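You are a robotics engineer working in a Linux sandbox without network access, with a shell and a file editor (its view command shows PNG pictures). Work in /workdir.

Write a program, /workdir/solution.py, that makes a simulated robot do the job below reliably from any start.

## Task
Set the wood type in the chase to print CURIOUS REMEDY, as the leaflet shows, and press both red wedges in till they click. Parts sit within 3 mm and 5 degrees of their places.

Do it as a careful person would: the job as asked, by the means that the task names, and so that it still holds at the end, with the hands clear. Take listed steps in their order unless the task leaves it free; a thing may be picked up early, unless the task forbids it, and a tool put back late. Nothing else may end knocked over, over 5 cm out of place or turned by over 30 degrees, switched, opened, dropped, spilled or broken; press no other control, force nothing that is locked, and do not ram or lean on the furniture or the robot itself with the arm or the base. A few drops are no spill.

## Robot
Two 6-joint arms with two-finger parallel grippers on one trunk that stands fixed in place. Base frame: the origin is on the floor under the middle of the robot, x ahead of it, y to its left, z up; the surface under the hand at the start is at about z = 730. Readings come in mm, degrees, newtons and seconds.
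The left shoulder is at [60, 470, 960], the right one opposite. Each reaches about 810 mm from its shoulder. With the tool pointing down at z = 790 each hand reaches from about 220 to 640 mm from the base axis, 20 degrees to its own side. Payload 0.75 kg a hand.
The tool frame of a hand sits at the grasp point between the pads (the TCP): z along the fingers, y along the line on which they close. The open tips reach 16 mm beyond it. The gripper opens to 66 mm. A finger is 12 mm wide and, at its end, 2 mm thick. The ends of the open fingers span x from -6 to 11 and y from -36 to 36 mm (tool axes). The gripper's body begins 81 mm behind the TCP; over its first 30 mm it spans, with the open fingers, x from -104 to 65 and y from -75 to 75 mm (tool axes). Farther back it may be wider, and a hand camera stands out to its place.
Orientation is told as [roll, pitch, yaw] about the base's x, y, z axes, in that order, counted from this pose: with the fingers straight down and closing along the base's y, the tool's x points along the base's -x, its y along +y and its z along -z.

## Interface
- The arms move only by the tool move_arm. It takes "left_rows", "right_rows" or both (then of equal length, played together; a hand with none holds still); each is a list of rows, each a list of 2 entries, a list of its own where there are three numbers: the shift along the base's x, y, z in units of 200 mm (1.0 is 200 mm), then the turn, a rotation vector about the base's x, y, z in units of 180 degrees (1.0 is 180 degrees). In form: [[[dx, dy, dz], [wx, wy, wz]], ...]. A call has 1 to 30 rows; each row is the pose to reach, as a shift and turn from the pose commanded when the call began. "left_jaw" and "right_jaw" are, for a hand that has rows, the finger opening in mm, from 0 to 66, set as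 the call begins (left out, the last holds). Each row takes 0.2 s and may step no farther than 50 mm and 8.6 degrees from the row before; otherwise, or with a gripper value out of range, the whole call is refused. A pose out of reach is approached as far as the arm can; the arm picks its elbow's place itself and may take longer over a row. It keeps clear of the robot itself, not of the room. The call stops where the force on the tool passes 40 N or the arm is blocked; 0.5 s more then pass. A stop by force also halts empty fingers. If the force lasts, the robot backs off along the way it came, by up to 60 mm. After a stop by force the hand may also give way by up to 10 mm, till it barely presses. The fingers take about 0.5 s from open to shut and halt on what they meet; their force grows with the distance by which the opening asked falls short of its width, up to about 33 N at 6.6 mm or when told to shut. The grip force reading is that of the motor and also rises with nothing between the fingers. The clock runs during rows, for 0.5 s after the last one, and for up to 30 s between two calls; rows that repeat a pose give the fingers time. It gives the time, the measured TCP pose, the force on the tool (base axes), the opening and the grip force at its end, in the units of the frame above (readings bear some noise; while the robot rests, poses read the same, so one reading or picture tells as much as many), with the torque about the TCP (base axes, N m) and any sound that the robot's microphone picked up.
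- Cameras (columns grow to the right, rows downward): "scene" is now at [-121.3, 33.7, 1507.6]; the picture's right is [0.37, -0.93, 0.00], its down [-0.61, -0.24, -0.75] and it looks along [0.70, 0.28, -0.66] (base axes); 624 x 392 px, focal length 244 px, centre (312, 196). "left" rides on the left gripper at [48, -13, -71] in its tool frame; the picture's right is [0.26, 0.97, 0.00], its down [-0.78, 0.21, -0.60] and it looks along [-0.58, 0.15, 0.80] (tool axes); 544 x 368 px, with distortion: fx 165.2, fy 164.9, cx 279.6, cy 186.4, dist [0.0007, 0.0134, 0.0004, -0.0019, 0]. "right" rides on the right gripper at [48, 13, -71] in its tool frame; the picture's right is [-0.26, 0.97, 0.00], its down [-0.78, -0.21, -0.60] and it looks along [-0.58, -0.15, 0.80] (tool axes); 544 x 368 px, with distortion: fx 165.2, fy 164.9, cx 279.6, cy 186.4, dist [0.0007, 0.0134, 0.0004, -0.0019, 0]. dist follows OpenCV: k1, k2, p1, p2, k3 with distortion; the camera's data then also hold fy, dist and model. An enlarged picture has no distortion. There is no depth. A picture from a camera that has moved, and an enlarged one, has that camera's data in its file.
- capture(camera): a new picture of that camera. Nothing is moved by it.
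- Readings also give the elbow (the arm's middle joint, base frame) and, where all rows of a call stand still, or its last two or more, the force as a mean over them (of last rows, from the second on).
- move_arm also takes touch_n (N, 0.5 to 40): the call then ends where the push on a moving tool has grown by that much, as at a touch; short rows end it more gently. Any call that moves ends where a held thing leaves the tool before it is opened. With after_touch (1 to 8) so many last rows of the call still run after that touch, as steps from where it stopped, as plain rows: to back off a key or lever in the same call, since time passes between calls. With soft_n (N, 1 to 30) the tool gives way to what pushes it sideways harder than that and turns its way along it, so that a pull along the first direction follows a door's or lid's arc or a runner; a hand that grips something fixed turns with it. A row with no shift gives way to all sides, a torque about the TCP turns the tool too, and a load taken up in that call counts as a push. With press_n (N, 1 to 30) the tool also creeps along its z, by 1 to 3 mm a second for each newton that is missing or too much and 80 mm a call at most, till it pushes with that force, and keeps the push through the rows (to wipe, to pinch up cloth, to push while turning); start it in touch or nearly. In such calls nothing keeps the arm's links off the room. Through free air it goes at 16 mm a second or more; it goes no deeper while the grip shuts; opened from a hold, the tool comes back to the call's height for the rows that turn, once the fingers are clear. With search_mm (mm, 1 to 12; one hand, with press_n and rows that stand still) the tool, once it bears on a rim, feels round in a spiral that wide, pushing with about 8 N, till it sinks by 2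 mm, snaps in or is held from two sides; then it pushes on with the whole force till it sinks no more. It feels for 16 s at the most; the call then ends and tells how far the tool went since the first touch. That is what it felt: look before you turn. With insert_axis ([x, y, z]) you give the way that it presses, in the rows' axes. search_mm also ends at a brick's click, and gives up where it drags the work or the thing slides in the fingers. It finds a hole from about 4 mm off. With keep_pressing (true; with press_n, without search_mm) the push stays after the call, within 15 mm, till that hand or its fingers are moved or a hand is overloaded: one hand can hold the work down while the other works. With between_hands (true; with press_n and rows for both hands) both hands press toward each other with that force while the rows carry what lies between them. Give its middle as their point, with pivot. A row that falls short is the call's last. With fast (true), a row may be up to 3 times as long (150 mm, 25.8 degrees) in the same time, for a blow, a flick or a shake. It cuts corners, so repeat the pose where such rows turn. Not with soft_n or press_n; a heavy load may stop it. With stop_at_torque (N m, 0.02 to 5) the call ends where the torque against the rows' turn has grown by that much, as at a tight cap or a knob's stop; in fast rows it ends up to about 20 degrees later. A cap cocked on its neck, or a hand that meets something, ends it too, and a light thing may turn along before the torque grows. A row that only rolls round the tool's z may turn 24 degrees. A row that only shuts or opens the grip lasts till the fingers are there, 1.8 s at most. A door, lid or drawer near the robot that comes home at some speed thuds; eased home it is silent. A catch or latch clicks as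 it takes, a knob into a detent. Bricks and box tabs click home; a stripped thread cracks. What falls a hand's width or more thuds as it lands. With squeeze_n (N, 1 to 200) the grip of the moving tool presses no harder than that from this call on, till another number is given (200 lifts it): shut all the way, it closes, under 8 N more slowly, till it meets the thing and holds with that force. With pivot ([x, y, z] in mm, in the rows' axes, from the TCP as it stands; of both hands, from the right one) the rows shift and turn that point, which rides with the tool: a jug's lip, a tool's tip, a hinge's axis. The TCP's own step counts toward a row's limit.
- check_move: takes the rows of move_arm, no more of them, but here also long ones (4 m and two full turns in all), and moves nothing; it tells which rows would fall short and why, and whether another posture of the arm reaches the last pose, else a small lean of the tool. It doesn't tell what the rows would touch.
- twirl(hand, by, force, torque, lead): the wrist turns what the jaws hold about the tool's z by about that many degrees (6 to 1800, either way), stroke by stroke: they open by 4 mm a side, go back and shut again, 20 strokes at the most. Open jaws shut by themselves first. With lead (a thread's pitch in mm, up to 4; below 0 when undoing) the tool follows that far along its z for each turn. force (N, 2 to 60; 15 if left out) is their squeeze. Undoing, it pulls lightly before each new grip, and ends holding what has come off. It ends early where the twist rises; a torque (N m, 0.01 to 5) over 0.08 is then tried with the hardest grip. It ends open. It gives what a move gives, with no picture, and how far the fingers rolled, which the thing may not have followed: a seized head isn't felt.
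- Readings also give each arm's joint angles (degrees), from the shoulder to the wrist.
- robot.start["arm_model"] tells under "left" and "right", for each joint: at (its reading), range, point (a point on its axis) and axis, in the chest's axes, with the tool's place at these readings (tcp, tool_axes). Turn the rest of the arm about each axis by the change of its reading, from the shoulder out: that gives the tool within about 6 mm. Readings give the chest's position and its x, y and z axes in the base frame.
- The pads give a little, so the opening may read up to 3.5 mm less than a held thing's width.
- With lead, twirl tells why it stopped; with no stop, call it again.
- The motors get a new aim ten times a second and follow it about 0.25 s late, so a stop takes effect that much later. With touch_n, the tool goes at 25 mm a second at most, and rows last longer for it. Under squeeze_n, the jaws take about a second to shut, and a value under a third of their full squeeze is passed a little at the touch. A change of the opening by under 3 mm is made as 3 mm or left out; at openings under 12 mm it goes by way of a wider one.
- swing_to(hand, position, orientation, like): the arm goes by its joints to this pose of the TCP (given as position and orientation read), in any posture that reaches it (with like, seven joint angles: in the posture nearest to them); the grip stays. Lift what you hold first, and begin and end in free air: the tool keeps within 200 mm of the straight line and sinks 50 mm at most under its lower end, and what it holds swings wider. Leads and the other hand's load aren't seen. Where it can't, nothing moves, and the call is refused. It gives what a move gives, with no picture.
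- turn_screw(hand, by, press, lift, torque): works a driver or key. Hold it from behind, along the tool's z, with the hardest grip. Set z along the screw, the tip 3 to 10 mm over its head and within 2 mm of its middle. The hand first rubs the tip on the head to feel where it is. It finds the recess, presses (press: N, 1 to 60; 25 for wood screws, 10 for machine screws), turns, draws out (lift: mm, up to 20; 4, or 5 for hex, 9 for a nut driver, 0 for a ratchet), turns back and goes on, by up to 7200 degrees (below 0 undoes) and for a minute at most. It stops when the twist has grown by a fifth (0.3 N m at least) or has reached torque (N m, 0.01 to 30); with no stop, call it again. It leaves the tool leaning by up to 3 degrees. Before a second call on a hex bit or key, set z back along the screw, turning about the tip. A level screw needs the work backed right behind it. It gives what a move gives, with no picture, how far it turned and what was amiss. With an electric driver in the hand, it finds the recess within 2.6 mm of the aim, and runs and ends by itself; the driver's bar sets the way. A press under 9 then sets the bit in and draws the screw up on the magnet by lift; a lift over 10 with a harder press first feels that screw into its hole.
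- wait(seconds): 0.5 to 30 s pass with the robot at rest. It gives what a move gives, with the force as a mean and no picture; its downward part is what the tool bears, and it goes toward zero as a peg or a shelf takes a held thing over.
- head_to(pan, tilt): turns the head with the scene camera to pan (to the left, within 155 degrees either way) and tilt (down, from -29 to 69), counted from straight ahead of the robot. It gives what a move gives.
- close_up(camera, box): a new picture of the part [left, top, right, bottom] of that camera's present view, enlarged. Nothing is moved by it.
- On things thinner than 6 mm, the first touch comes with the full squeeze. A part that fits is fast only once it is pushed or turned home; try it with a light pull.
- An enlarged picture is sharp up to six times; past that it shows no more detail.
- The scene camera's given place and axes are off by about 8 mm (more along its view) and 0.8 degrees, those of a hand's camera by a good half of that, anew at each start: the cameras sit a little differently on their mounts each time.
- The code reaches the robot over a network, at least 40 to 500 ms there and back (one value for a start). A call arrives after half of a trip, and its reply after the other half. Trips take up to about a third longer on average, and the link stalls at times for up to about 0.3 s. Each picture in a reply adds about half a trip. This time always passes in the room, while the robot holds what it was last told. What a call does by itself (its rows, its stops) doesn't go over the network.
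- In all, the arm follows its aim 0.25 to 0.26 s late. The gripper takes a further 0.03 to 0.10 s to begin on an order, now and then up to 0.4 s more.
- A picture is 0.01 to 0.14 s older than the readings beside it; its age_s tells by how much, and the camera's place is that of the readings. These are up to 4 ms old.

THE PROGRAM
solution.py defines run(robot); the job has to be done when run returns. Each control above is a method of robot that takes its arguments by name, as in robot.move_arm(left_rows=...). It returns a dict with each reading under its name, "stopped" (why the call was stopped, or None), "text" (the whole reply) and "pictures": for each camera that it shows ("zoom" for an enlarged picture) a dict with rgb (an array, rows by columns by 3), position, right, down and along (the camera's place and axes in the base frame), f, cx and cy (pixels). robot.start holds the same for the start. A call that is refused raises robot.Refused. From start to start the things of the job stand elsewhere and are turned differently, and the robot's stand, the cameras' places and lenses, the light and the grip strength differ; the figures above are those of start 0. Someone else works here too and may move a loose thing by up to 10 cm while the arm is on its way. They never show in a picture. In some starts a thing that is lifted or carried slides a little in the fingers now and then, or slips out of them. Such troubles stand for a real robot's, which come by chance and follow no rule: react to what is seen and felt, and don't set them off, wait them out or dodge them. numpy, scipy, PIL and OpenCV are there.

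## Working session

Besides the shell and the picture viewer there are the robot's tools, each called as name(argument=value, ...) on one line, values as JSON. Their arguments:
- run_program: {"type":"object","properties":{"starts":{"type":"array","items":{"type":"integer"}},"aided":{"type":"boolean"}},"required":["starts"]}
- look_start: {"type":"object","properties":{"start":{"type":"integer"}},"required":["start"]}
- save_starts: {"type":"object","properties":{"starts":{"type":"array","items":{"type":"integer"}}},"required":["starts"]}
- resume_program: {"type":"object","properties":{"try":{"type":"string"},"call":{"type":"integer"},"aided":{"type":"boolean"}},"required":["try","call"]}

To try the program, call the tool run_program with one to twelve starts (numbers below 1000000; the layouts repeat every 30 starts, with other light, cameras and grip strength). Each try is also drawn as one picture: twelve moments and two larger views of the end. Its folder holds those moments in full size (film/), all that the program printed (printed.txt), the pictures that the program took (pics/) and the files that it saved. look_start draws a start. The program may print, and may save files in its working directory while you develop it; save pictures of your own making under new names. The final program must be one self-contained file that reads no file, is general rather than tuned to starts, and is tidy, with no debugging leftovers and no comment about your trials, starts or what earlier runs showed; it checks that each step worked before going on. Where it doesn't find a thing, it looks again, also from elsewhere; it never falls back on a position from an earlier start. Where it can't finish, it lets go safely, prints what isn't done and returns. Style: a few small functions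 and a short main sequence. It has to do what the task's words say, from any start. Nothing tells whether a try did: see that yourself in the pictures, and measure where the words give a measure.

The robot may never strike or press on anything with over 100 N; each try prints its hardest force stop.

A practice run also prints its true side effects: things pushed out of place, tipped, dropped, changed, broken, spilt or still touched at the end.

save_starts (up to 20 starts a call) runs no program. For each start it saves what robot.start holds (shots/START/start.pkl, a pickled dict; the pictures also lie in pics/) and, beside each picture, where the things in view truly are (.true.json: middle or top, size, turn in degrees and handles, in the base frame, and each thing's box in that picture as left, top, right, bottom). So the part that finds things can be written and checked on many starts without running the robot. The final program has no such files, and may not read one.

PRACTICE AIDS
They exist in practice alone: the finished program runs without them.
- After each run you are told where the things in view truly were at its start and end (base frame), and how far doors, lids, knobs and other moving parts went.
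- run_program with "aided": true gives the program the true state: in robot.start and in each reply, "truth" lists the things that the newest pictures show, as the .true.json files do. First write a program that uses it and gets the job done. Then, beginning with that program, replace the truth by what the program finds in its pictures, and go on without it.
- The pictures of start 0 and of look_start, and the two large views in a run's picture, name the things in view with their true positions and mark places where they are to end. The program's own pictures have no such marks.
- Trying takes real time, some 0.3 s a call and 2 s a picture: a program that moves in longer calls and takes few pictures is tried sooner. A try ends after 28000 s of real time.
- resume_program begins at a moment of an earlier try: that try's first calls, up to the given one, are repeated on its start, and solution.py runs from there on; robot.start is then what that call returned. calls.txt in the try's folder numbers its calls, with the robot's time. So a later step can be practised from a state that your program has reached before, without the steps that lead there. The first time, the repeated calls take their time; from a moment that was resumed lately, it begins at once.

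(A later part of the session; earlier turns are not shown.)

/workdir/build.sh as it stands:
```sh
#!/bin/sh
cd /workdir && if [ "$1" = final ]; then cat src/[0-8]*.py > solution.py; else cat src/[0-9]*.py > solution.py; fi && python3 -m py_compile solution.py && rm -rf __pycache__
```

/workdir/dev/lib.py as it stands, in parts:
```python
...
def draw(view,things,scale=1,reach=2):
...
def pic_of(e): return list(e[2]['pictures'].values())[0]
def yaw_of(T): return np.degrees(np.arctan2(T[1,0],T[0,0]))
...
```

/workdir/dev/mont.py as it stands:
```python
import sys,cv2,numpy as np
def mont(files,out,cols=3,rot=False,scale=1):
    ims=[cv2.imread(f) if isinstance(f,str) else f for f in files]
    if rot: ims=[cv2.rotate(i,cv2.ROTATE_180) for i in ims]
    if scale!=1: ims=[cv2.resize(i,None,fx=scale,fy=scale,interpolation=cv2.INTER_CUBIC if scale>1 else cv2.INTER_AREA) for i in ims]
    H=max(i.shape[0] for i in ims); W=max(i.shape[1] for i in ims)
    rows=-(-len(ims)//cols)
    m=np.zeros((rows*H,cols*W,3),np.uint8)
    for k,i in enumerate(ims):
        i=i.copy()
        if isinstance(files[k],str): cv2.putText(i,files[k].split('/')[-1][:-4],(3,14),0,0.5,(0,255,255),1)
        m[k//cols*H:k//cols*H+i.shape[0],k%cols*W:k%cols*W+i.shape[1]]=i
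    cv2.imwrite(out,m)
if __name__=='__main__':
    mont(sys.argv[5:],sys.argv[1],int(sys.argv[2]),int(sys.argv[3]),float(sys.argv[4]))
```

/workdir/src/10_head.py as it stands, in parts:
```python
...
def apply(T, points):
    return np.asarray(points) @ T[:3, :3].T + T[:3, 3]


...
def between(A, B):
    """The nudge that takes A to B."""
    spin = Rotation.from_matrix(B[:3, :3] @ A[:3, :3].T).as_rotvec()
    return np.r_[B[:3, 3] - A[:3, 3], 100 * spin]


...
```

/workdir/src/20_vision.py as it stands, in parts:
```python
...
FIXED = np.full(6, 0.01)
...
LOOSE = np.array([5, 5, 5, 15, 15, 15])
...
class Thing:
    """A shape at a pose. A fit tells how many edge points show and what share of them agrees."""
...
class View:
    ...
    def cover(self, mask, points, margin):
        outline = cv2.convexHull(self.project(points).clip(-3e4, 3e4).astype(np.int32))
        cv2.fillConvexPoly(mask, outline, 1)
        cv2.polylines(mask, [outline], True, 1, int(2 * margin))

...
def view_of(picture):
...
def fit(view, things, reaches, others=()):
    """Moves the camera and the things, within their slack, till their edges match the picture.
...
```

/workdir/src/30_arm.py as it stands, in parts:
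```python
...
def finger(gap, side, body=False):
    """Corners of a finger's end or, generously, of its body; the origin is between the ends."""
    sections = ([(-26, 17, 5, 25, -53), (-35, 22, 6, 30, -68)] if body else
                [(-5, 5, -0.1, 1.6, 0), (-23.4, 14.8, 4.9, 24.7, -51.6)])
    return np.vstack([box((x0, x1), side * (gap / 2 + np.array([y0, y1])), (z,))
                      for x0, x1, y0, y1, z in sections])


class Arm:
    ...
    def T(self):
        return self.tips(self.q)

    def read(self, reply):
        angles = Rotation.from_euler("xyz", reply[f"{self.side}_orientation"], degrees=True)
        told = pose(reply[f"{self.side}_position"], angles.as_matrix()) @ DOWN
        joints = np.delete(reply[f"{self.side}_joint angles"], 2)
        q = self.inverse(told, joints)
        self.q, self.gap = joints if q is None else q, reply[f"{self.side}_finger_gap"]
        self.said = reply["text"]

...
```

```bash
cd /workdir; cat src/50_plan.py src/60_job.py src/90_dev.py; cat dev/lib.py dev/show.py dev/evalfit.py; ls runs dev
```

```text
# ---------------------------------------------------------------- choosing grips and routes

DEPTH = 7.0  # how far the finger ends reach below a part's top
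HOVER = 45.0  # how far parts are lifted
Leg = namedtuple("Leg", "cost thing arm grip width opening goal last")


class Grips:
    """Ways to hold a part: poses of the finger ends in its frame, with their widths and costs."""

    def __init__(self, name):
        size, rows = SHAPES[name].size, []
        for yaw, lean, roll in itertools.product((90, -90) if name == "bar" else (90, -90, 0, 180),
                                                 range(-25, 46, 5), range(-20, 21, 5)):
            width = size[0] if abs(yaw) == 90 else size[1]
            depth = DEPTH + width / 2 * np.tan(np.radians(abs(roll))) + max(0, abs(lean) - 20) / 12
            along = -45 * np.sign(yaw) if name == "bar" else 0
            T = shift(0, along, size[2] - depth) @ turn(z=yaw) @ turn(x=roll) @ turn(y=-lean) @ DOWN
            cost = (lean / 25) ** 2 + (roll / 8) ** 2 + (abs(yaw) != 90) + 0.3 * (lean < 0)
            rows.append((T, width, cost, abs(yaw) == 90 and roll == 0 and -20 <= lean <= 30))
        self.poses, self.widths, self.costs, self.for_setting = map(np.array, zip(*rows))
        self.openings = np.minimum(self.widths + 16, 66)
        shell = np.vstack([box((-22, 22), (-75, -40, 0, 40, 75), (-94,)),
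                           box((45, 62), (-25, 25), (-87,)), box((-109, -60), (-30, 30), (-100,))])
        self.shells = np.array([apply(T, np.vstack([shell, finger_shell(opening)]))
                                for T, opening in zip(self.poses, self.openings)])


def finger_shell(gap):
    """Points on the outside of the open fingers."""
    ends = np.array([finger(gap, side).reshape(2, 4, 3) for side in (-1, 1)])
    return np.vstack([(1 - s) * ends[:, 0] + s * ends[:, 1] for s in (0, 0.15, 0.3, 0.5, 1)]
                     ).reshape(-1, 3)


def relief_map(bench, leave_out):
    """A function that gives the height of whatever stands at or beside points of the bench."""
    heights = np.full((600, 1000), bench.level, np.float32)
    for thing in sorted(bench.things, key=lambda thing: thing.middle[2]):
        if thing is not leave_out:
            corners = apply(thing.T, thing.shape.corners)
            outline = cv2.convexHull((corners[:, 1::-1] / 2 + (500, 0)).round().astype(np.int32))
            cv2.fillConvexPoly(heights, outline, corners[:, 2].max() + RELIEF + 2)
    heights = cv2.dilate(heights, np.ones((5, 5)))
    return lambda points: heights[(points[..., 0] / 2 + 0.5).astype(int).clip(0, 599),
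                                  (points[..., 1] / 2 + 500.5).astype(int).clip(0, 999)]


def grip_costs(bench, grips, T, height=None):
    """For each arm and grip, how awkward it is with the part at T; infinite if it cannot be."""
    tools, costs = T @ grips.poses, []
    for arm in bench.arms:
        foot, _ = arm.frames(arm.errors)
        wrists = tools[:, :3, 3] - HAND * tools[:, :3, 2] - apply(foot, arm.points[1])
        bend = np.degrees(np.arccos(np.minimum(norm(wrists, axis=1) / SPAN, 1)))
        rise = bend + np.degrees(np.arcsin(wrists[:, 2] / norm(wrists, axis=1))) + arm.errors[7]
        spare = np.minimum(bend - 9, rise - 10.5)
        costs.append(np.where(spare > 0, np.maximum(0, 8 - spare) ** 2 / 16, np.inf))
    costs = np.array(costs)
    if height:
        usable = np.flatnonzero(np.isfinite(costs).any(0))
        points = apply(T, grips.shells[usable])
        costs[:, usable[(points[..., 2] < height(points) + 1).any(1)]] = np.inf
    return costs


def free_spots(bench, thing, height):
    """Poses among the parts, on the bare board, at which this part can be put down."""
    size = thing.shape.size / 2 + 8
    footprint = box(np.linspace(-size[0], size[0], 7), np.linspace(-size[1], size[1], 9), (0,))
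    for x, y, yaw in itertools.product(range(300, 700, 20), range(-400, 600, 25), range(0, 360, 45)):
        if (bench.outline @ (x, y, 1)).max() < -5:
            T = shift(x, y, bench.level) @ turn(z=yaw)
            if height(apply(T, footprint)).max() < bench.level + 1:
                yield T


def route(bench, thing, seat):
    """The next leg of a part's best way to its seat: cost, arm, grip, width, opening and goal."""
    grips, height = Grips(thing.name), relief_map(bench, thing)
    seats = [seat, seat @ turn(z=180)] if thing.name in SYMMETRIC else [seat]
    start = grip_costs(bench, grips, thing.T, height) + grips.costs
    finish = [np.where(grips.for_setting, grip_costs(bench, grips, T), np.inf) for T in seats]
    goals, costs = seats, np.array(finish)
    if (start + costs).min() > 5:
        spots = list(free_spots(bench, thing, height))
        there = np.array([grip_costs(bench, grips, T, height) for T in spots])
        there = there.reshape(-1, *start.shape)
        for _ in range(2):
            rest = 3 + (there + grips.costs + costs.min(0)).min((1, 2))
            goals, costs = seats + spots, np.r_[finish, there + rest[:, None, None]]
    total = start + costs
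    for index in np.argsort(total, axis=None)[:300]:
        g, a, k = np.unravel_index(index, total.shape)
        ends = [shift(z=z) @ T @ grips.poses[k] for T in (thing.T, goals[g]) for z in (0, HOVER)]
        if total[g, a, k] < np.inf and all(bench.arms[a].solve(T) is not None for T in ends):
            return Leg(total[g, a, k], thing, bench.arms[a], grips.poses[k], grips.widths[k],
                       grips.openings[k], goals[g], g < len(seats))
    return None


# ---------------------------------------------------------------- handling the parts

def note(*words):
    pass


def pick(bench, leg):
    """Grips the part, lifts it and sees how it sits in the fingers."""
    arm, thing = leg.arm, leg.thing
    arm.bias *= 0
    arm.move(shift(z=HOVER) @ thing.T @ leg.grip, pace=35, jaw=leg.opening)
    bench.look(arm, thing)
    grasp = thing.T @ leg.grip
    if norm(between(arm.T, shift(z=HOVER) @ grasp)[:3]) > 8:
        arm.move(shift(z=HOVER - 10) @ grasp)
        bench.look(arm, thing)
        grasp = thing.T @ leg.grip
    arm.move(shift(z=14) @ grasp, pace=10)
    arm.settle(shift(z=14) @ grasp, 2)
    arm.move(grasp, pace=4)
    note("down", between(grasp, arm.T))
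    if norm(between(arm.T, grasp)[:3]) > 5:
        raise Mishap(f"the fingers did not get down beside the {thing.name}")
    arm.settle(grasp, 1.2)
    note("settled", between(grasp, arm.T))
    arm.relax(jaw=0, rows=3)
    note("shut", between(grasp, arm.T), arm.gap)
    if not -5 < arm.gap - leg.width < 6:
        raise Mishap(f"the fingers did not shut on the {thing.name}")
    arm.held, arm.grip, thing.slack = thing, inv(thing.T) @ arm.T, LOOSE
    arm.grip[:2, 3] -= arm.grip[:2, 1] * (arm.grip[:2, 1] @ (arm.grip - leg.grip)[:2, 3])
    arm.move(shift(z=HOVER) @ arm.T, pace=10)
    note("lifted", arm.gap)


def carry(arm, T, **how):
    """Takes the held part to T."""
    arm.move(T @ arm.grip, **how)


def let_go(bench, arm, opening):
    thing = arm.held
    arm.relax()
    thing.T, arm.held = arm.T @ inv(arm.grip), None
    arm.relax(jaw=opening, rows=2)
    arm.move(shift(z=10) @ arm.T, pace=4)
    arm.move(shift(z=HOVER - 10) @ arm.T, pace=12)


def put_down(bench, leg):
    arm, thing = leg.arm, leg.thing
    carry(arm, shift(z=HOVER) @ leg.goal)
    bench.look(arm, thing)
    note("grip", between(leg.grip, arm.grip))
    carry(arm, shift(z=8) @ leg.goal, pace=10)
    carry(arm, shift(z=-2) @ leg.goal, pace=3, force=(0, 0, -1.5))
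    note("put", between(leg.goal, arm.T @ inv(arm.grip)))
    let_go(bench, arm, leg.opening)
    thing.T, thing.slack = shift(*thing.T[:2, 3], bench.level) @ pose(rotation=leg.goal[:3, :3]), FLAT
    bench.look(arm, thing)
    thing.slack = ROUGH


def seat_part(bench, leg, seat, side):
    """Lowers the held part beside its seat, one edge first, and slides it till it drops in."""
    arm, thing, chase = leg.arm, leg.thing, bench.chase.T
    flip = inv(seat) @ leg.goal
    ahead = np.sign(leg.grip[1, 3] * flip[1, 1]) if thing.name == "bar" else -1

    def at(x, y, z, tilt=0, yaw=0):
        return seat @ shift(side * x, -ahead * y, z) @ turn(y=-side * tilt, z=yaw) @ flip

    def push(x, y, z):
        return chase[:3, :3] @ (-side * x, ahead * y, -z)

    def off():
        return between(np.eye(4), inv(seat) @ arm.T @ inv(arm.grip) @ inv(flip))

    tilt, room = (6, 3) if thing.name == "bar" else (3, 0 if thing.name == "wedge" else 3.5)
    carry(arm, at(2.5, room, HOVER - FLOOR, tilt))
    bench.look(arm, thing)
    note("grip", between(leg.grip, arm.grip))
    carry(arm, at(2.5, room + 1, 27, tilt), pace=6)
    arm.settle(at(2.5, room + 1, 27, tilt) @ arm.grip, 2)
    carry(arm, at(2.5, room, 16, tilt), pace=4)
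    arm.settle(at(2.5, room, 16, tilt) @ arm.grip, 1.2)
    note("above", off())
    bench.look(arm, thing)
    note("seen", off())
    carry(arm, at(2.5, room, 8, tilt), pace=3, force=push(0, 0, 1))
    note("rest", off())
    carry(arm, at(-1.5, 0 if thing.name == "bar" else room, 6, tilt), pace=1.5, force=push(2, 2 * (thing.name == "bar"), 2))
    note("slid", off())
    carry(arm, at(0, 0 if thing.name == "bar" else room, -1), pace=2, force=push(0, 0, 3))
    note("sunk", off())
    carry(arm, at(0, -1, -1), pace=1.5, force=push(0, 2, 1))
    note("home", off())
    arm.relax()
    bench.look(arm, thing)
    note("seen", off())
    let_go(bench, arm, leg.width + 12)
    thing.T, thing.slack = leg.goal, LOOSE
    bench.look(arm, thing)
    note("left", between(np.eye(4), inv(seat) @ thing.T @ inv(flip)))
    thing.slack = KNOWN
    bench.loose.remove(thing)
    bench.set.append(thing)


def seats():
    """Each part in the leaflet's order, with its seat in the chase and the side of its row."""
    yield "bar", shift(z=FLOOR), 1
    for side, names in ROWS.items():
        edge = -INNER_Y
        for name in names:
            width = SORTS[name][0]
            yield name, shift(side * ROW_X, edge + width / 2, FLOOR), side
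            edge += width
    for side in ROWS:
        yield "wedge", shift(side * ROW_X, INNER_Y - 8.5, FLOOR), side


def set_part(bench, name, seat, side):
    for _ in range(8):
        legs = [route(bench, thing, seat) for thing in bench.loose if thing.name == name]
        leg = min(filter(None, legs), key=lambda leg: leg.cost, default=None)
        if leg is None:
            raise Mishap(f"no {name} is in reach")
        note("LEG", name, leg.arm.side, leg.cost, leg.thing.T[:3, 3], "->", leg.goal[:3, 3], (leg.thing.T @ leg.grip)[:3, 2])
        for arm in bench.arms:
            if arm is not leg.arm:
                bench.park(arm)
        try:
            pick(bench, leg)
        except Mishap as mishap:
            note("MISHAP", mishap)
            if leg.arm.held:
                raise
            leg.arm.relax(jaw=leg.opening)
            bench.survey()
            continue
        if leg.last:
            return seat_part(bench, leg, seat, side)
        put_down(bench, leg)


def run(robot):
    bench = Bench(robot)
    for arm in bench.arms:
        bench.park(arm)
        note("fingers", arm.find_fingers())
    bench.find_chase()
    bench.survey()
    note("missing", bench.missing())
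    for name, seat, side in list(seats())[:3]:
        set_part(bench, name, bench.chase.T @ seat, side)


# ================================================================ development only
import pickle, time, traceback, sys
np.set_printoptions(precision=1, suppress=True, linewidth=200)
LOG, NOTES, BENCH = [], [], []
class Logged:
    def __init__(s, robot): s.robot = robot; s.start = robot.start; s.Refused = robot.Refused; LOG.append(('start', {}, robot.start))
    def __getattr__(s, name):
        def f(**kw):
            r = getattr(s.robot, name)(**kw); LOG.append((name, kw, r)); return r
        return f
def note(*words):
    NOTES.append('%4d ' % (len(LOG) - 1) + ' '.join('%.2f' % w if isinstance(w, float) else str(w) for w in words))
_look, _init, _run = Bench.look, Bench.__init__, run
STATES = []
def _snap(b, tag):
    STATES.append((len(LOG) - 1, tag, [(t.name, t.T, t.shown, t.agrees, t in b.set) for t in b.things if t], [(a.q, a.errors, a.mount, a.gap, a.T) for a in b.arms]))
def look(self, arm, *a, **k):
    try: return _look(self, arm, *a, **k)
    finally: _snap(self, arm.side)
def init(self, robot): _init(self, robot); BENCH.append(self)
Bench.look, Bench.__init__ = look, init
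def run(robot):
    t0 = time.process_time()
    try: _run(Logged(robot))
    except Exception:
        NOTES.append(traceback.format_exc()); print('CRASH', traceback.format_exc()[-300:])
    _snap(BENCH[0], 'end')
    NOTES.append('cpu %.0f' % (time.process_time() - t0))
    open('notes.txt', 'w').write('\n'.join(NOTES) + '\n')
    pickle.dump((LOG, STATES), open('log.pkl', 'wb'))
import sys,glob,pickle,time
sys.path.insert(0,'/workdir/dev')
for _f in sorted(glob.glob('/workdir/src/[0-8]*.py')): exec(compile(open(_f).read(),_f,'exec'))
from mont import mont
np.set_printoptions(precision=2,suppress=True,linewidth=170)
def draw(view,things,scale=1,reach=2):
    owner,own,px,n,a,b=visible_edges(view,things)
    im=view.image.clip(0,255).astype('u1')[:,:,::-1].copy(); im[view.hidden>0]//=2; im[view.hidden>0,0]+=50
    im=cv2.resize(im,None,fx=scale,fy=scale,interpolation=cv2.INTER_CUBIC)
    if len(px)==0: return im
    off,ok=find_edges(view,px,n,a,b,reach)
    for u,o,e in zip(px,ok,abs(off)):
        cv2.circle(im,tuple(np.round(((u+.5)*scale-.5)*16).astype(int)),10,(0,255,0) if o and e<.7 else (0,255,255) if o else (0,0,255),-1,cv2.LINE_AA,4)
    return im
def pic_of(e): return list(e[2]['pictures'].values())[0]
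def yaw_of(T): return np.degrees(np.arctan2(T[1,0],T[0,0]))
class Replay:
    class Refused(Exception): pass
    def __init__(s,run):
        s.LOG,s.STATES=pickle.load(open(run+'/log.pkl','rb')); s.start=s.LOG[0][2]; s.i=0
    def __getattr__(s,name):
        def f(**kw):
            s.i+=1
            if s.i>=len(s.LOG) or s.LOG[s.i][0]!=name: raise EOFError((s.i,name))
            return s.LOG[s.i][2]
        return f
def last_run(): return sorted(glob.glob('/workdir/runs/*'))[-1]
exec(open('/workdir/dev/lib.py').read())
# usage: show.py run idx...   overlays of the fitted state on hand pictures
run=sys.argv[1] if '/' in sys.argv[1] else last_run()
LOG,STATES=pickle.load(open(run+'/log.pkl','rb')); ims=[]
S={s[0]:s for s in STATES if s[1]!='end'}
for a in sys.argv[2:]:
    raw=a.endswith('r'); i=int(a.rstrip('r')); v=view_of(pic_of(LOG[i]))
    if i in S and not raw:
        _,side,things,arms=S[i]; q,err,mount,gap,T=arms[side=='right']; v.T=T@mount
        for s,body in itertools.product((-1,1),(False,True)): v.cover(v.hidden,apply(T,finger(gap,s,body)),3)
        im=draw(v,[Thing(n,T) for n,T,*_ in things]); print(i,[(n,int(sh),round(float(ag),2)) for n,T,sh,ag,_ in things if sh>15],err)
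    else: im=v.image.astype('u1')[:,:,::-1].copy()
    cv2.putText(im,a,(3,14),0,.5,(0,255,255),1); ims.append(im)
mont(ims,'/tmp/m.png',min(len(ims),3 if len(ims)>4 else 2))
exec(open('/workdir/dev/lib.py').read())
import scene0
L=pickle.load(open('/workdir/runs/006_start0/log.pkl','rb')); p,th,VT=pickle.load(open('/workdir/dev/bundle.pkl','rb'))
from collections import defaultdict
rng=np.random.default_rng(0)
for hue in (0,.5,.65,.8):
    HUE_FIRST=np.eye(3)-hue/3; A=defaultdict(list); D=defaultdict(list); conv=[]
    for i in VT:
        if L[i][0]!='close_up' or i in(5,80,81): continue
        v=view_of(pic_of(L[i])); v.T=VT[i][0]; head=L[i][1]['camera']=='scene'
        if not head:
            m=inv(TIP)@pose((53,-15 if i<70 else 9,-73 if i<70 else -66),np.array([[.26*(1 if i<70 else -1),.97,0],[-.78,.21*(1 if i<70 else -1),-.6],[-.58,.15*(1 if i<70 else -1),.8]]).T)
            for s,body in itertools.product((-1,1),(False,True)): v.cover(v.hidden,apply(v.T@inv(m),finger(66,s,body)),8)
        things=[Thing(t.name.upper() if len(t.name)==1 else t.name,t.T) for t in th[1:]]; T0=[t.T for t in things]
        fit(v,things,(3,2,2))
        for t,T in zip(things,T0):
            k=('h ' if head else '')+('block' if t.shape.loops else t.name)
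            if t.shown>40: A[k].append(t.agrees); D[k].append(norm(between(T,t.T)[:2]))
        if not head:
            for k in range(3):
                v.T=nudge(VT[i][0],rng.normal(size=6)*[3,3,3,3,3,3]); v.covariance=np.diag([9.]*6)
                for t,T in zip(things,T0): t.T=T
                fit(v,things,(24,17,12,8,5,3,2,2)); conv.append(norm(between(v.T,VT[i][0]))<2.5)
    print(hue,' '.join('%s %.2f/%.2f/%.2f;'%(k,np.min(A[k]),np.median(A[k]),np.median(D[k])) for k in sorted(A)),np.mean(conv))
dev:
base.py
bundle.pkl
bundle.py
ctl.py
ctl2.py
ctl3.py
ctl4.py
evalfit.py
fing.py
glyphs.pkl
glyphs.py
kcal.py
kin0.py
lib.py
mont.py
plot.py
rect.py
scene0.py
show.py
stiff.py
vis0.py

runs:
002_start1
004_start0
005_start0
006_start0
007_start0
008_start0
008_start1
008_start2
009_start0
010_start0
011_start0
011_start1
012_start0
013_start0
014_start0
```

```bash
cd /workdir; ./build.sh; cat runs/014_start0/notes.txt; ls runs/014_start0; cat shots/0/pics/000_scene.true.json | head -c 1500
```

```text
   3 fingers 0.55
   6 fingers 0.86
  14 missing []
  14 LEG bar left 1.47 [627.3 204.3 743.3] -> [497.  198.2 749.2] [ 0.  -0.3 -0.9]
  17 MISHAP the bar is not where it was
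  25 LEG bar left 6.67 [626.8 204.1 743.3] -> [600.  225.  743.3] [ 0.1 -0.2 -1. ]
  31 down [-0.4 -1.3  3.1  0.1  0.3 -0.2]
  37 settled [ 2.1  0.9  3.  -0.5 -0.6  0.2]
  38 shut [ 2.2  1.   3.  -0.5 -0.8 -0.1] 18.80
  39 lifted 18.80
  41 grip [-2.2  0.5  2.3  2.4 10.3  2.8]
  43 put [ 1.8  2.   0.2 -0.   0.2  0.2]
Traceback (most recent call last):
  File "solution.py", line 1037, in run
    try: _run(Logged(robot))
         ~~~~^^^^^^^^^^^^^^^
  File "solution.py", line 1011, in run
    set_part(bench, name, bench.chase.T @ seat, side)
    ~~~~~~~~^^^^^^^^^^^^^^^^^^^^^^^^^^^^^^^^^^^^^^^^^
  File "solution.py", line 999, in set_part
    put_down(bench, leg)
    ~~~~~~~~^^^^^^^^^^^^
  File "solution.py", line 915, in put_down
    bench.look(arm, thing)
    ~~~~~~~~~~^^^^^^^^^^^^
  File "solution.py", line 1031, in look
    try: return _look(self, arm, *a, **k)
                ~~~~~^^^^^^^^^^^^^^^^^^^^
  File "solution.py", line 750, in look
    raise Mishap(f"the {thing.name} is not where it was")
<run_path>.Mishap: the bar is not where it was

cpu 20
calls.txt
film
film.png
log.pkl
notes.txt
pics
printed.txt
solution.py
{"time_s": 0.0, "things": [{"name": "spacing bar", "centre": [625.0, 195.0, 747.0], "size": [220.0, 20.0, 12.0], "yaw": -89.0, "tilt": 0, "foot_top_z": [741.0, 753.0], "box": [314, 202, 364, 219]}, {"name": "star type block", "centre": [606.0, 365.0, 753.0], "size": [20.0, 36.0, 23.0], "yaw": 85.0, "tilt": 0, "foot_top_z": [741.0, 764.0], "box": [297, 198, 304, 208]}, {"name": "letter c block", "centre": [528.0, 15.0, 753.0], "size": [26.0, 36.0, 23.0], "yaw": -88.0, "tilt": 0, "foot_top_z": [741.0, 764.0], "box": [372, 233, 381, 245]}, {"name": "letter u block", "centre": [450.0, 15.0, 753.0], "size": [26.0, 36.0, 23.0], "yaw": -92.0, "tilt": 0, "foot_top_z":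 [741.0, 764.0], "box": [368, 248, 378, 261]}, {"name": "letter r block", "centre": [528.0, -51.0, 753.0], "size": [26.0, 36.0, 23.0], "yaw": -83.0, "tilt": 0, "foot_top_z": [741.0, 764.0], "box": [390, 238, 398, 250]}, {"name": "letter i block", "centre": [606.0, 431.0, 753.0], "size": [14.0, 36.0, 23.0], "yaw": -94.0, "tilt": 0, "foot_top_z": [741.0, 764.0], "box": [284, 195, 291, 204]}, {"name": "letter o block", "centre": [528.0, 497.0, 753.0], "size": [26.0, 36.0, 23.0], "yaw": -97.0, "tilt": 0, "foot_top_z": [741.0, 764.0], "box": [261, 202, 271, 212]}, {"name": "letter u block", "centre": [450.0, 365.0, 753.0], "size": [26.0, 36.0, 23.0], "yaw": -92.0, "tilt": 0, "foot_top_z": [741.0, 764.0], "box": [280, 222, 290, 233]}, {"name": "letter s block", "centre": [450.0, -51.0, 753.0], "size": [26.0, 36.0, 23.0], "yaw"
```

run_program(starts=[0], aided=true)

```text
start 0: the program ran to its end; ended at 67 s after 38 calls; force stops 0; side effects: typ bar is still touched; picture: runs/015_start0/film.png
truly, at the start (base frame, mm): spacing bar middle [625.0, 195.0, 747.0], turned -89.0 degrees; star type block middle [606.0, 365.0, 753.0], turned 85.0 degrees; letter c block middle [528.0, 15.0, 753.0], turned -88.0 degrees; letter u block middle [450.0, 15.0, 753.0], turned -92.0 degrees; letter r block middle [528.0, -51.0, 753.0], turned -83.0 degrees; letter i block middle [606.0, 431.0, 753.0], turned -94.0 degrees; letter o block middle [528.0, 497.0, 753.0], turned -97.0 degrees; letter u block middle [450.0, 365.0, 753.0], turned -92.0 degrees; letter s block middle [450.0, -51.0, 753.0], turned 97.0 degrees; letter r block middle [528.0, 431.0, 753.0], turned -84.0 degrees; letter e block middle [450.0, 431.0, 753.0], turned 85.0 degrees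; letter m block middle [606.0, 15.0, 753.0], turned -91.0 degrees; letter e block middle [528.0, -117.0, 753.0], turned -83.0 degrees; letter d block middle [450.0, 497.0, 753.0], turned 96.0 degrees; letter y block middle [450.0, -117.0, 753.0], turned -88.0 degrees; cog type block middle [528.0, 365.0, 753.0], turned -88.0 degrees
truly, at the end (base frame, mm): spacing bar middle [495.0, 191.0, 790.0], turned -91.0 degrees; star type block middle [606.0, 365.0, 753.0], turned 85.0 degrees; letter c block middle [528.0, 15.0, 753.0], turned -88.0 degrees; letter u block middle [450.0, 15.0, 753.0], turned -92.0 degrees; letter r block middle [528.0, -51.0, 753.0], turned -83.0 degrees; letter i block middle [606.0, 431.0, 753.0], turned -94.0 degrees; letter o block middle [528.0, 497.0, 753.0], turned -97.0 degrees; letter u block middle [450.0, 365.0, 753.0], turned -92.0 degrees; letter s block middle [450.0, -51.0, 753.0], turned 97.0 degrees; letter r block middle [528.0, 431.0, 753.0], turned -84.0 degrees; letter e block middle [450.0, 431.0, 753.0], turned 85.0 degrees; letter m block middle [606.0, 15.0, 753.0], turned -91.0 degrees; letter e block middle [528.0, -117.0, 753.0], turned -83.0 degrees; letter d block middle [450.0, 497.0, 753.0], turned 96.0 degrees; letter y block middle [450.0, -117.0, 753.0], turned -88.0 degrees; cog type block middle [528.0, 365.0, 753.0], turned -88.0 degrees
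CRASH g)
    ~~~~~~~~~~^^^^^^^^^^^^
  File "solution.py", line 1037, in look
    try: return _look(self, arm, *a, **k)
                ~~~~~^^^^^^^^^^^^^^^^^^^^
  File "solution.py", line 756, in look
    raise Mishap(f"the {thing.name} is not where it was")
<run_path>.Mishap: the bar is not where it was
```

```bash
cd /workdir; cat runs/015_start0/notes.txt; python3 - <<'E'
import pickle
L,S=pickle.load(open('runs/015_start0/log.pkl','rb'))
print([(s[0],s[1]) for s in S])
E
```

```text
   3 fingers 0.90
   6 fingers 0.86
  14 missing []
  14 LEG bar left 1.43 [627.  204.4 743.2] -> [496.8 198.3 749.1] [ 0.  -0.3 -0.9]
  21 MISHAP the left arm cannot reach [626. 249. 748.]
  29 LEG bar left 4.59 [627.  204.2 743.2] -> [496.8 198.3 749.1] [ 0.  -0.5 -0.9]
  34 down [ 0.4  0.7 -0.5  0.9 -0.3 -0.1]
  34 settled [ 0.4  0.7 -0.5  0.9 -0.3 -0.1]
  35 shut [ 0.3  0.8  0.3  0.9 -0.  -0.3] 18.80
  36 lifted 18.80
Traceback (most recent call last):
  File "solution.py", line 1043, in run
    try: _run(Logged(robot))
         ~~~~^^^^^^^^^^^^^^^
  File "solution.py", line 1017, in run
    set_part(bench, name, bench.chase.T @ seat, side)
    ~~~~~~~~^^^^^^^^^^^^^^^^^^^^^^^^^^^^^^^^^^^^^^^^^
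  File "solution.py", line 1004, in set_part
    return seat_part(bench, leg, seat, side)
  File "solution.py", line 942, in seat_part
    bench.look(arm, thing)
    ~~~~~~~~~~^^^^^^^^^^^^
  File "solution.py", line 1037, in look
    try: return _look(self, arm, *a, **k)
                ~~~~~^^^^^^^^^^^^^^^^^^^^
  File "solution.py", line 756, in look
    raise Mishap(f"the {thing.name} is not where it was")
<run_path>.Mishap: the bar is not where it was

cpu 20
[(17, 'left'), (19, 'left'), (32, 'left'), (38, 'left'), (38, 'end')]
```

```bash
cd /workdir; python3 dev/show.py . 17 32 38 38r
```

```text
17 [('chase', 68, 0.97), ('M', 65, 0.72), ('bar', 121, 0.83)] [-11.02   3.66  -5.31  -1.33   0.13   0.75  -1.31  -0.39  -0.52   2.47  -1.39   0.93   0.05  -0.11   0.04  -0.23  -0.42  -0.13]
32 [('chase', 95, 0.98), ('M', 139, 0.49), ('bar', 140, 0.94), ('wedge', 55, 0.93)] [-15.26   1.73   7.16  -0.64   1.36   0.87  -1.6    0.99  -2.23   2.94  -1.82   0.5    0.51  -0.17  -0.19  -0.14  -0.12  -0.07]
38 [('chase', 220, 0.98), ('C', 50, 0.68), ('bar', 55, 0.38), ('R', 42, 0.79)] [-12.91   7.32   2.63  -0.49   0.52   0.53  -1.14   0.45  -1.13   2.88  -2.34   1.01   0.68  -0.31  -0.34   0.2   -0.42  -0.14]
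```

View /tmp/m.png

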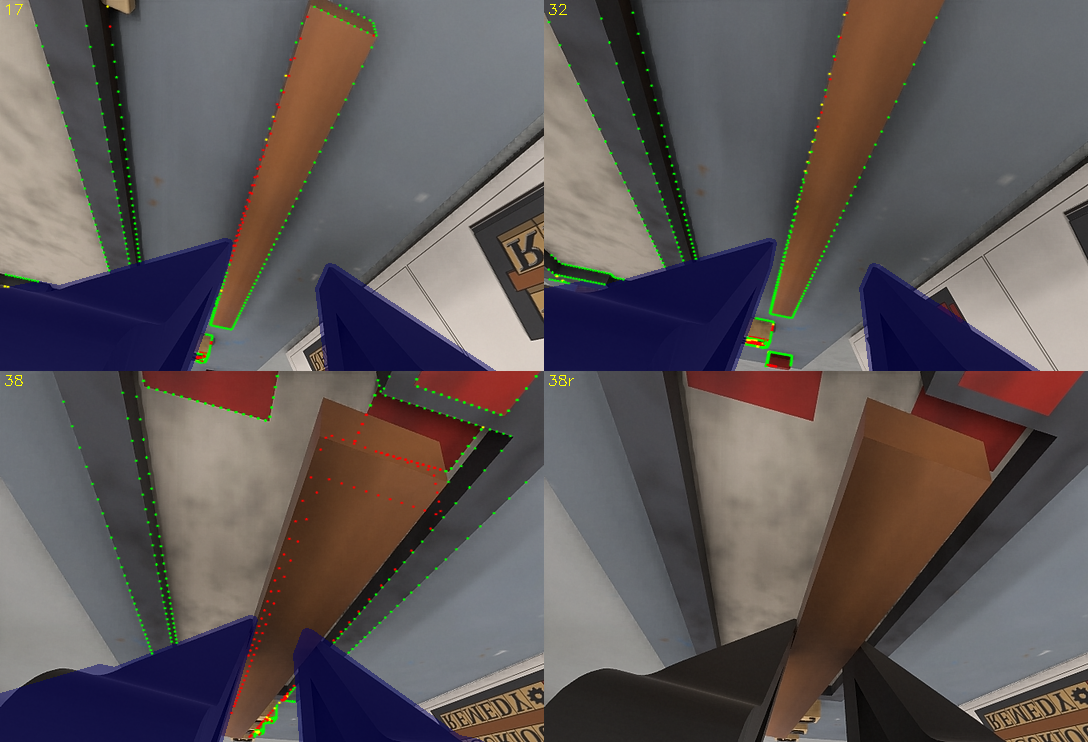

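```bash
cd /workdir; python3 - <<'E'
exec(open('/workdir/dev/lib.py').read())
L,S=pickle.load(open('runs/015_start0/log.pkl','rb'))
for i in range(30,39):
    n,k,r=L[i]
    t=[x for x in r.get('truth',[]) if 'bar' in x['name']] if isinstance(r.get('truth'),list) else r.get('truth')
    print(i,n,r.get('left_position'),r.get('left_orientation'),r.get('left_finger_gap'),r.get('left_grasp_force'),t)
print(L[36][2]['text'])
im=pic_of(L[38])['rgb']
cv2.imwrite('/tmp/m.png',cv2.resize(im[:200,250:500,::-1],None,fx=3,fy=3,interpolation=cv2.INTER_CUBIC))
E
```

```text
30 move_arm [624.8, 245.2, 802.3] [-1.6, -25.5, -91.1] 36.0 0.0 [{'name': 'spacing bar', 'centre': [625.0, 195.0, 747.0], 'size': [220.0, 20.0, 12.0], 'yaw': -89.0, 'tilt': 0, 'foot_top_z': [741.0, 753.0]}]
31 move_arm [625.2, 241.9, 799.6] [-1.1, -26.0, -91.9] 36.0 0.0 [{'name': 'spacing bar', 'centre': [625.0, 195.0, 747.0], 'size': [220.0, 20.0, 12.0], 'yaw': -89.0, 'tilt': 0, 'foot_top_z': [741.0, 753.0]}]
32 close_up None None None None [{'name': 'spacing bar', 'centre': [625.0, 195.0, 747.0], 'size': [220.0, 20.0, 12.0], 'yaw': -89.0, 'tilt': 0, 'foot_top_z': [741.0, 753.0]}]
33 move_arm [623.5, 241.7, 769.3] [-1.1, -26.0, -92.2] 36.0 0.1 [{'name': 'spacing bar', 'centre': [625.0, 195.0, 747.0], 'size': [220.0, 20.0, 12.0], 'yaw': -89.0, 'tilt': 0, 'foot_top_z': [741.0, 753.0]}]
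34 move_arm [623.8, 242.1, 755.8] [-1.2, -25.9, -92.3] 36.0 0.0 [{'name': 'spacing bar', 'centre': [625.0, 195.0, 747.0], 'size': [220.0, 20.0, 12.0], 'yaw': -89.0, 'tilt': 0, 'foot_top_z': [741.0, 753.0]}]
35 move_arm [623.8, 242.2, 756.6] [-1.4, -25.9, -92.3] 18.8 33.3 [{'name': 'spacing bar', 'centre': [625.0, 196.0, 748.0], 'size': [220.0, 20.0, 12.0], 'yaw': -90.0, 'tilt': 0, 'foot_top_z': [741.0, 754.0]}]
36 move_arm [623.3, 243.8, 800.1] [-1.5, -25.4, -92.3] 18.8 33.3 [{'name': 'spacing bar', 'centre': [624.0, 196.0, 791.0], 'size': [220.0, 20.0, 12.0], 'yaw': -90.0, 'tilt': 0, 'foot_top_z': [785.0, 798.0]}]
37 move_arm [489.1, 236.5, 800.6] [5.3, -26.8, -97.9] 18.8 32.7 [{'name': 'spacing bar', 'centre': [495.0, 191.0, 790.0], 'size': [220.0, 20.0, 12.0], 'yaw': -91.0, 'tilt': 6, 'foot_top_z': [783.0, 798.0]}]
38 close_up None None None None [{'name': 'spacing bar', 'centre': [495.0, 191.0, 790.0], 'size': [220.0, 20.0, 12.0], 'yaw': -91.0, 'tilt': 6, 'foot_top_z': [783.0, 798.0]}]
time_s: 63.6
left_position: [623.3, 243.8, 800.1]
left_orientation: [-1.5, -25.4, -92.3]
left_wrist_force: [22.0, -3.9, -5.7]
left_wrist_torque: [-0.09, -0.14, 0.1]
left_finger_gap: 18.8
left_grasp_force: 33.3
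left_joint angles: [13.9, 63.4, 0.0, 38.2, 25.9, 76.0, -84.6]
left_elbow: [346.1, 399.0, 1041.0]
right_position: [293.1, -580.6, 1018.0]
right_orientation: [-0.1, -0.5, -0.3]
right_wrist_force: [1.4, -0.7, -0.6]
right_wrist_torque: [0.0, 0.02, -0.03]
right_finger_gap: 66.0
right_grasp_force: 0.0
right_joint angles: [-25.5, -18.8, 0.0, 117.5, 0.1, 80.8, -25.3]
right_elbow: [23.9, -453.1, 1263.1]
left joints allow a turn about the tool's z of: [90.0, -260.0]
chest position: [0.1, 0.0, 960.1]
chest axes: [[1.0, 0.0, 0.0], [0.0, 1.0, 0.0], [0.0, 0.0, 1.0]]
head pan, tilt: [0.1, 44.9]
```

View /tmp/m.png

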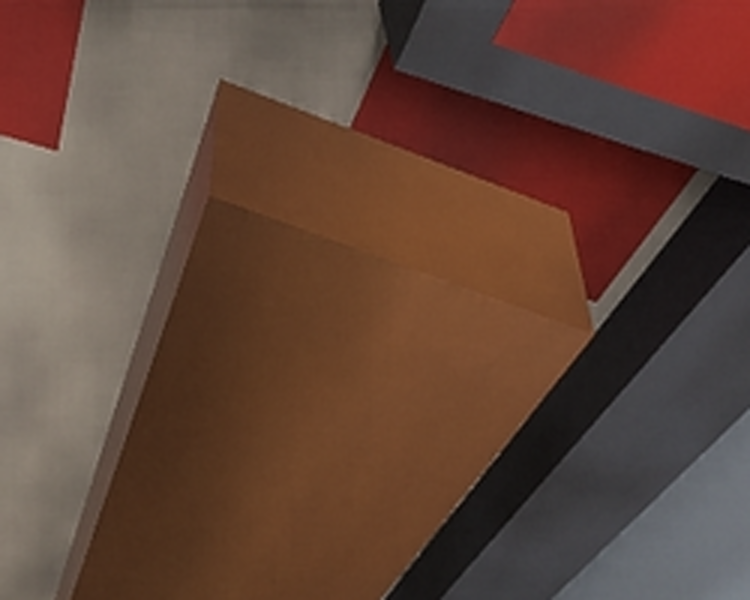

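```bash
cd /workdir; cat > /tmp/t.py <<'E'
exec(open('/workdir/dev/lib.py').read())
L,S=pickle.load(open('runs/015_start0/log.pkl','rb'))
for st in S[:4]:
    i,side,things,arms=st; q,err,mount,gap,T=arms[0]
    print(i,T[:3,3],[(n,Tt[:3,3],round(yaw_of(Tt),1)) for n,Tt,*_ in things if n=='bar'], mount[:3,3])
i,side,things,arms=S[3]; q,err,mount,gap,T=arms[0]
for reaches in [(12,8,5,3,2,2),(45,32,24,17,12,8,5,3,2,2)]:
  v=view_of(pic_of(L[i])); v.T=T@mount
  for s,body in itertools.product((-1,1),(False,True)): v.cover(v.hidden,apply(T,finger(gap,s,body)),3)
  th=[Thing(n,Tt,LOOSE if n=='bar' else FIXED) for n,Tt,*_ in things]
  b=[t for t in th if t.name=='bar'][0]; T0=b.T
  fit(v,th,reaches); print(between(T0,b.T),b.shown,b.agrees, b.T[:3,3],v.f)
cv2.imwrite('/tmp/m.png',draw(v,th,2))
E
python3 /tmp/t.py
```

```text
17 [628.04 259.33 799.65] [('bar', array([626.95, 204.17, 743.2 ]), np.float64(1.3))] [ 48.65 -15.59 -88.67]
19 [622.94 250.63 779.67] [('bar', array([627.01, 204.25, 743.2 ]), np.float64(1.3))] [ 48.65 -15.59 -88.67]
32 [627.22 248.62 790.98] [('bar', array([626.69, 204.24, 743.2 ]), np.float64(1.5))] [ 48.65 -15.59 -88.67]
38 [497.36 244.05 790.73] [('bar', array([500.62, 195.17, 788.49]), np.float64(0.3))] [ 48.65 -15.59 -88.67]
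[ -3.01   0.71   6.1   -9.98 -12.5   -2.29] 65 0.4 [497.61 195.88 794.59] 284.5
[  0.36   3.04   1.48  -4.23 -10.46   1.96] 76 0.25 [500.98 198.21 789.96] 284.5
```

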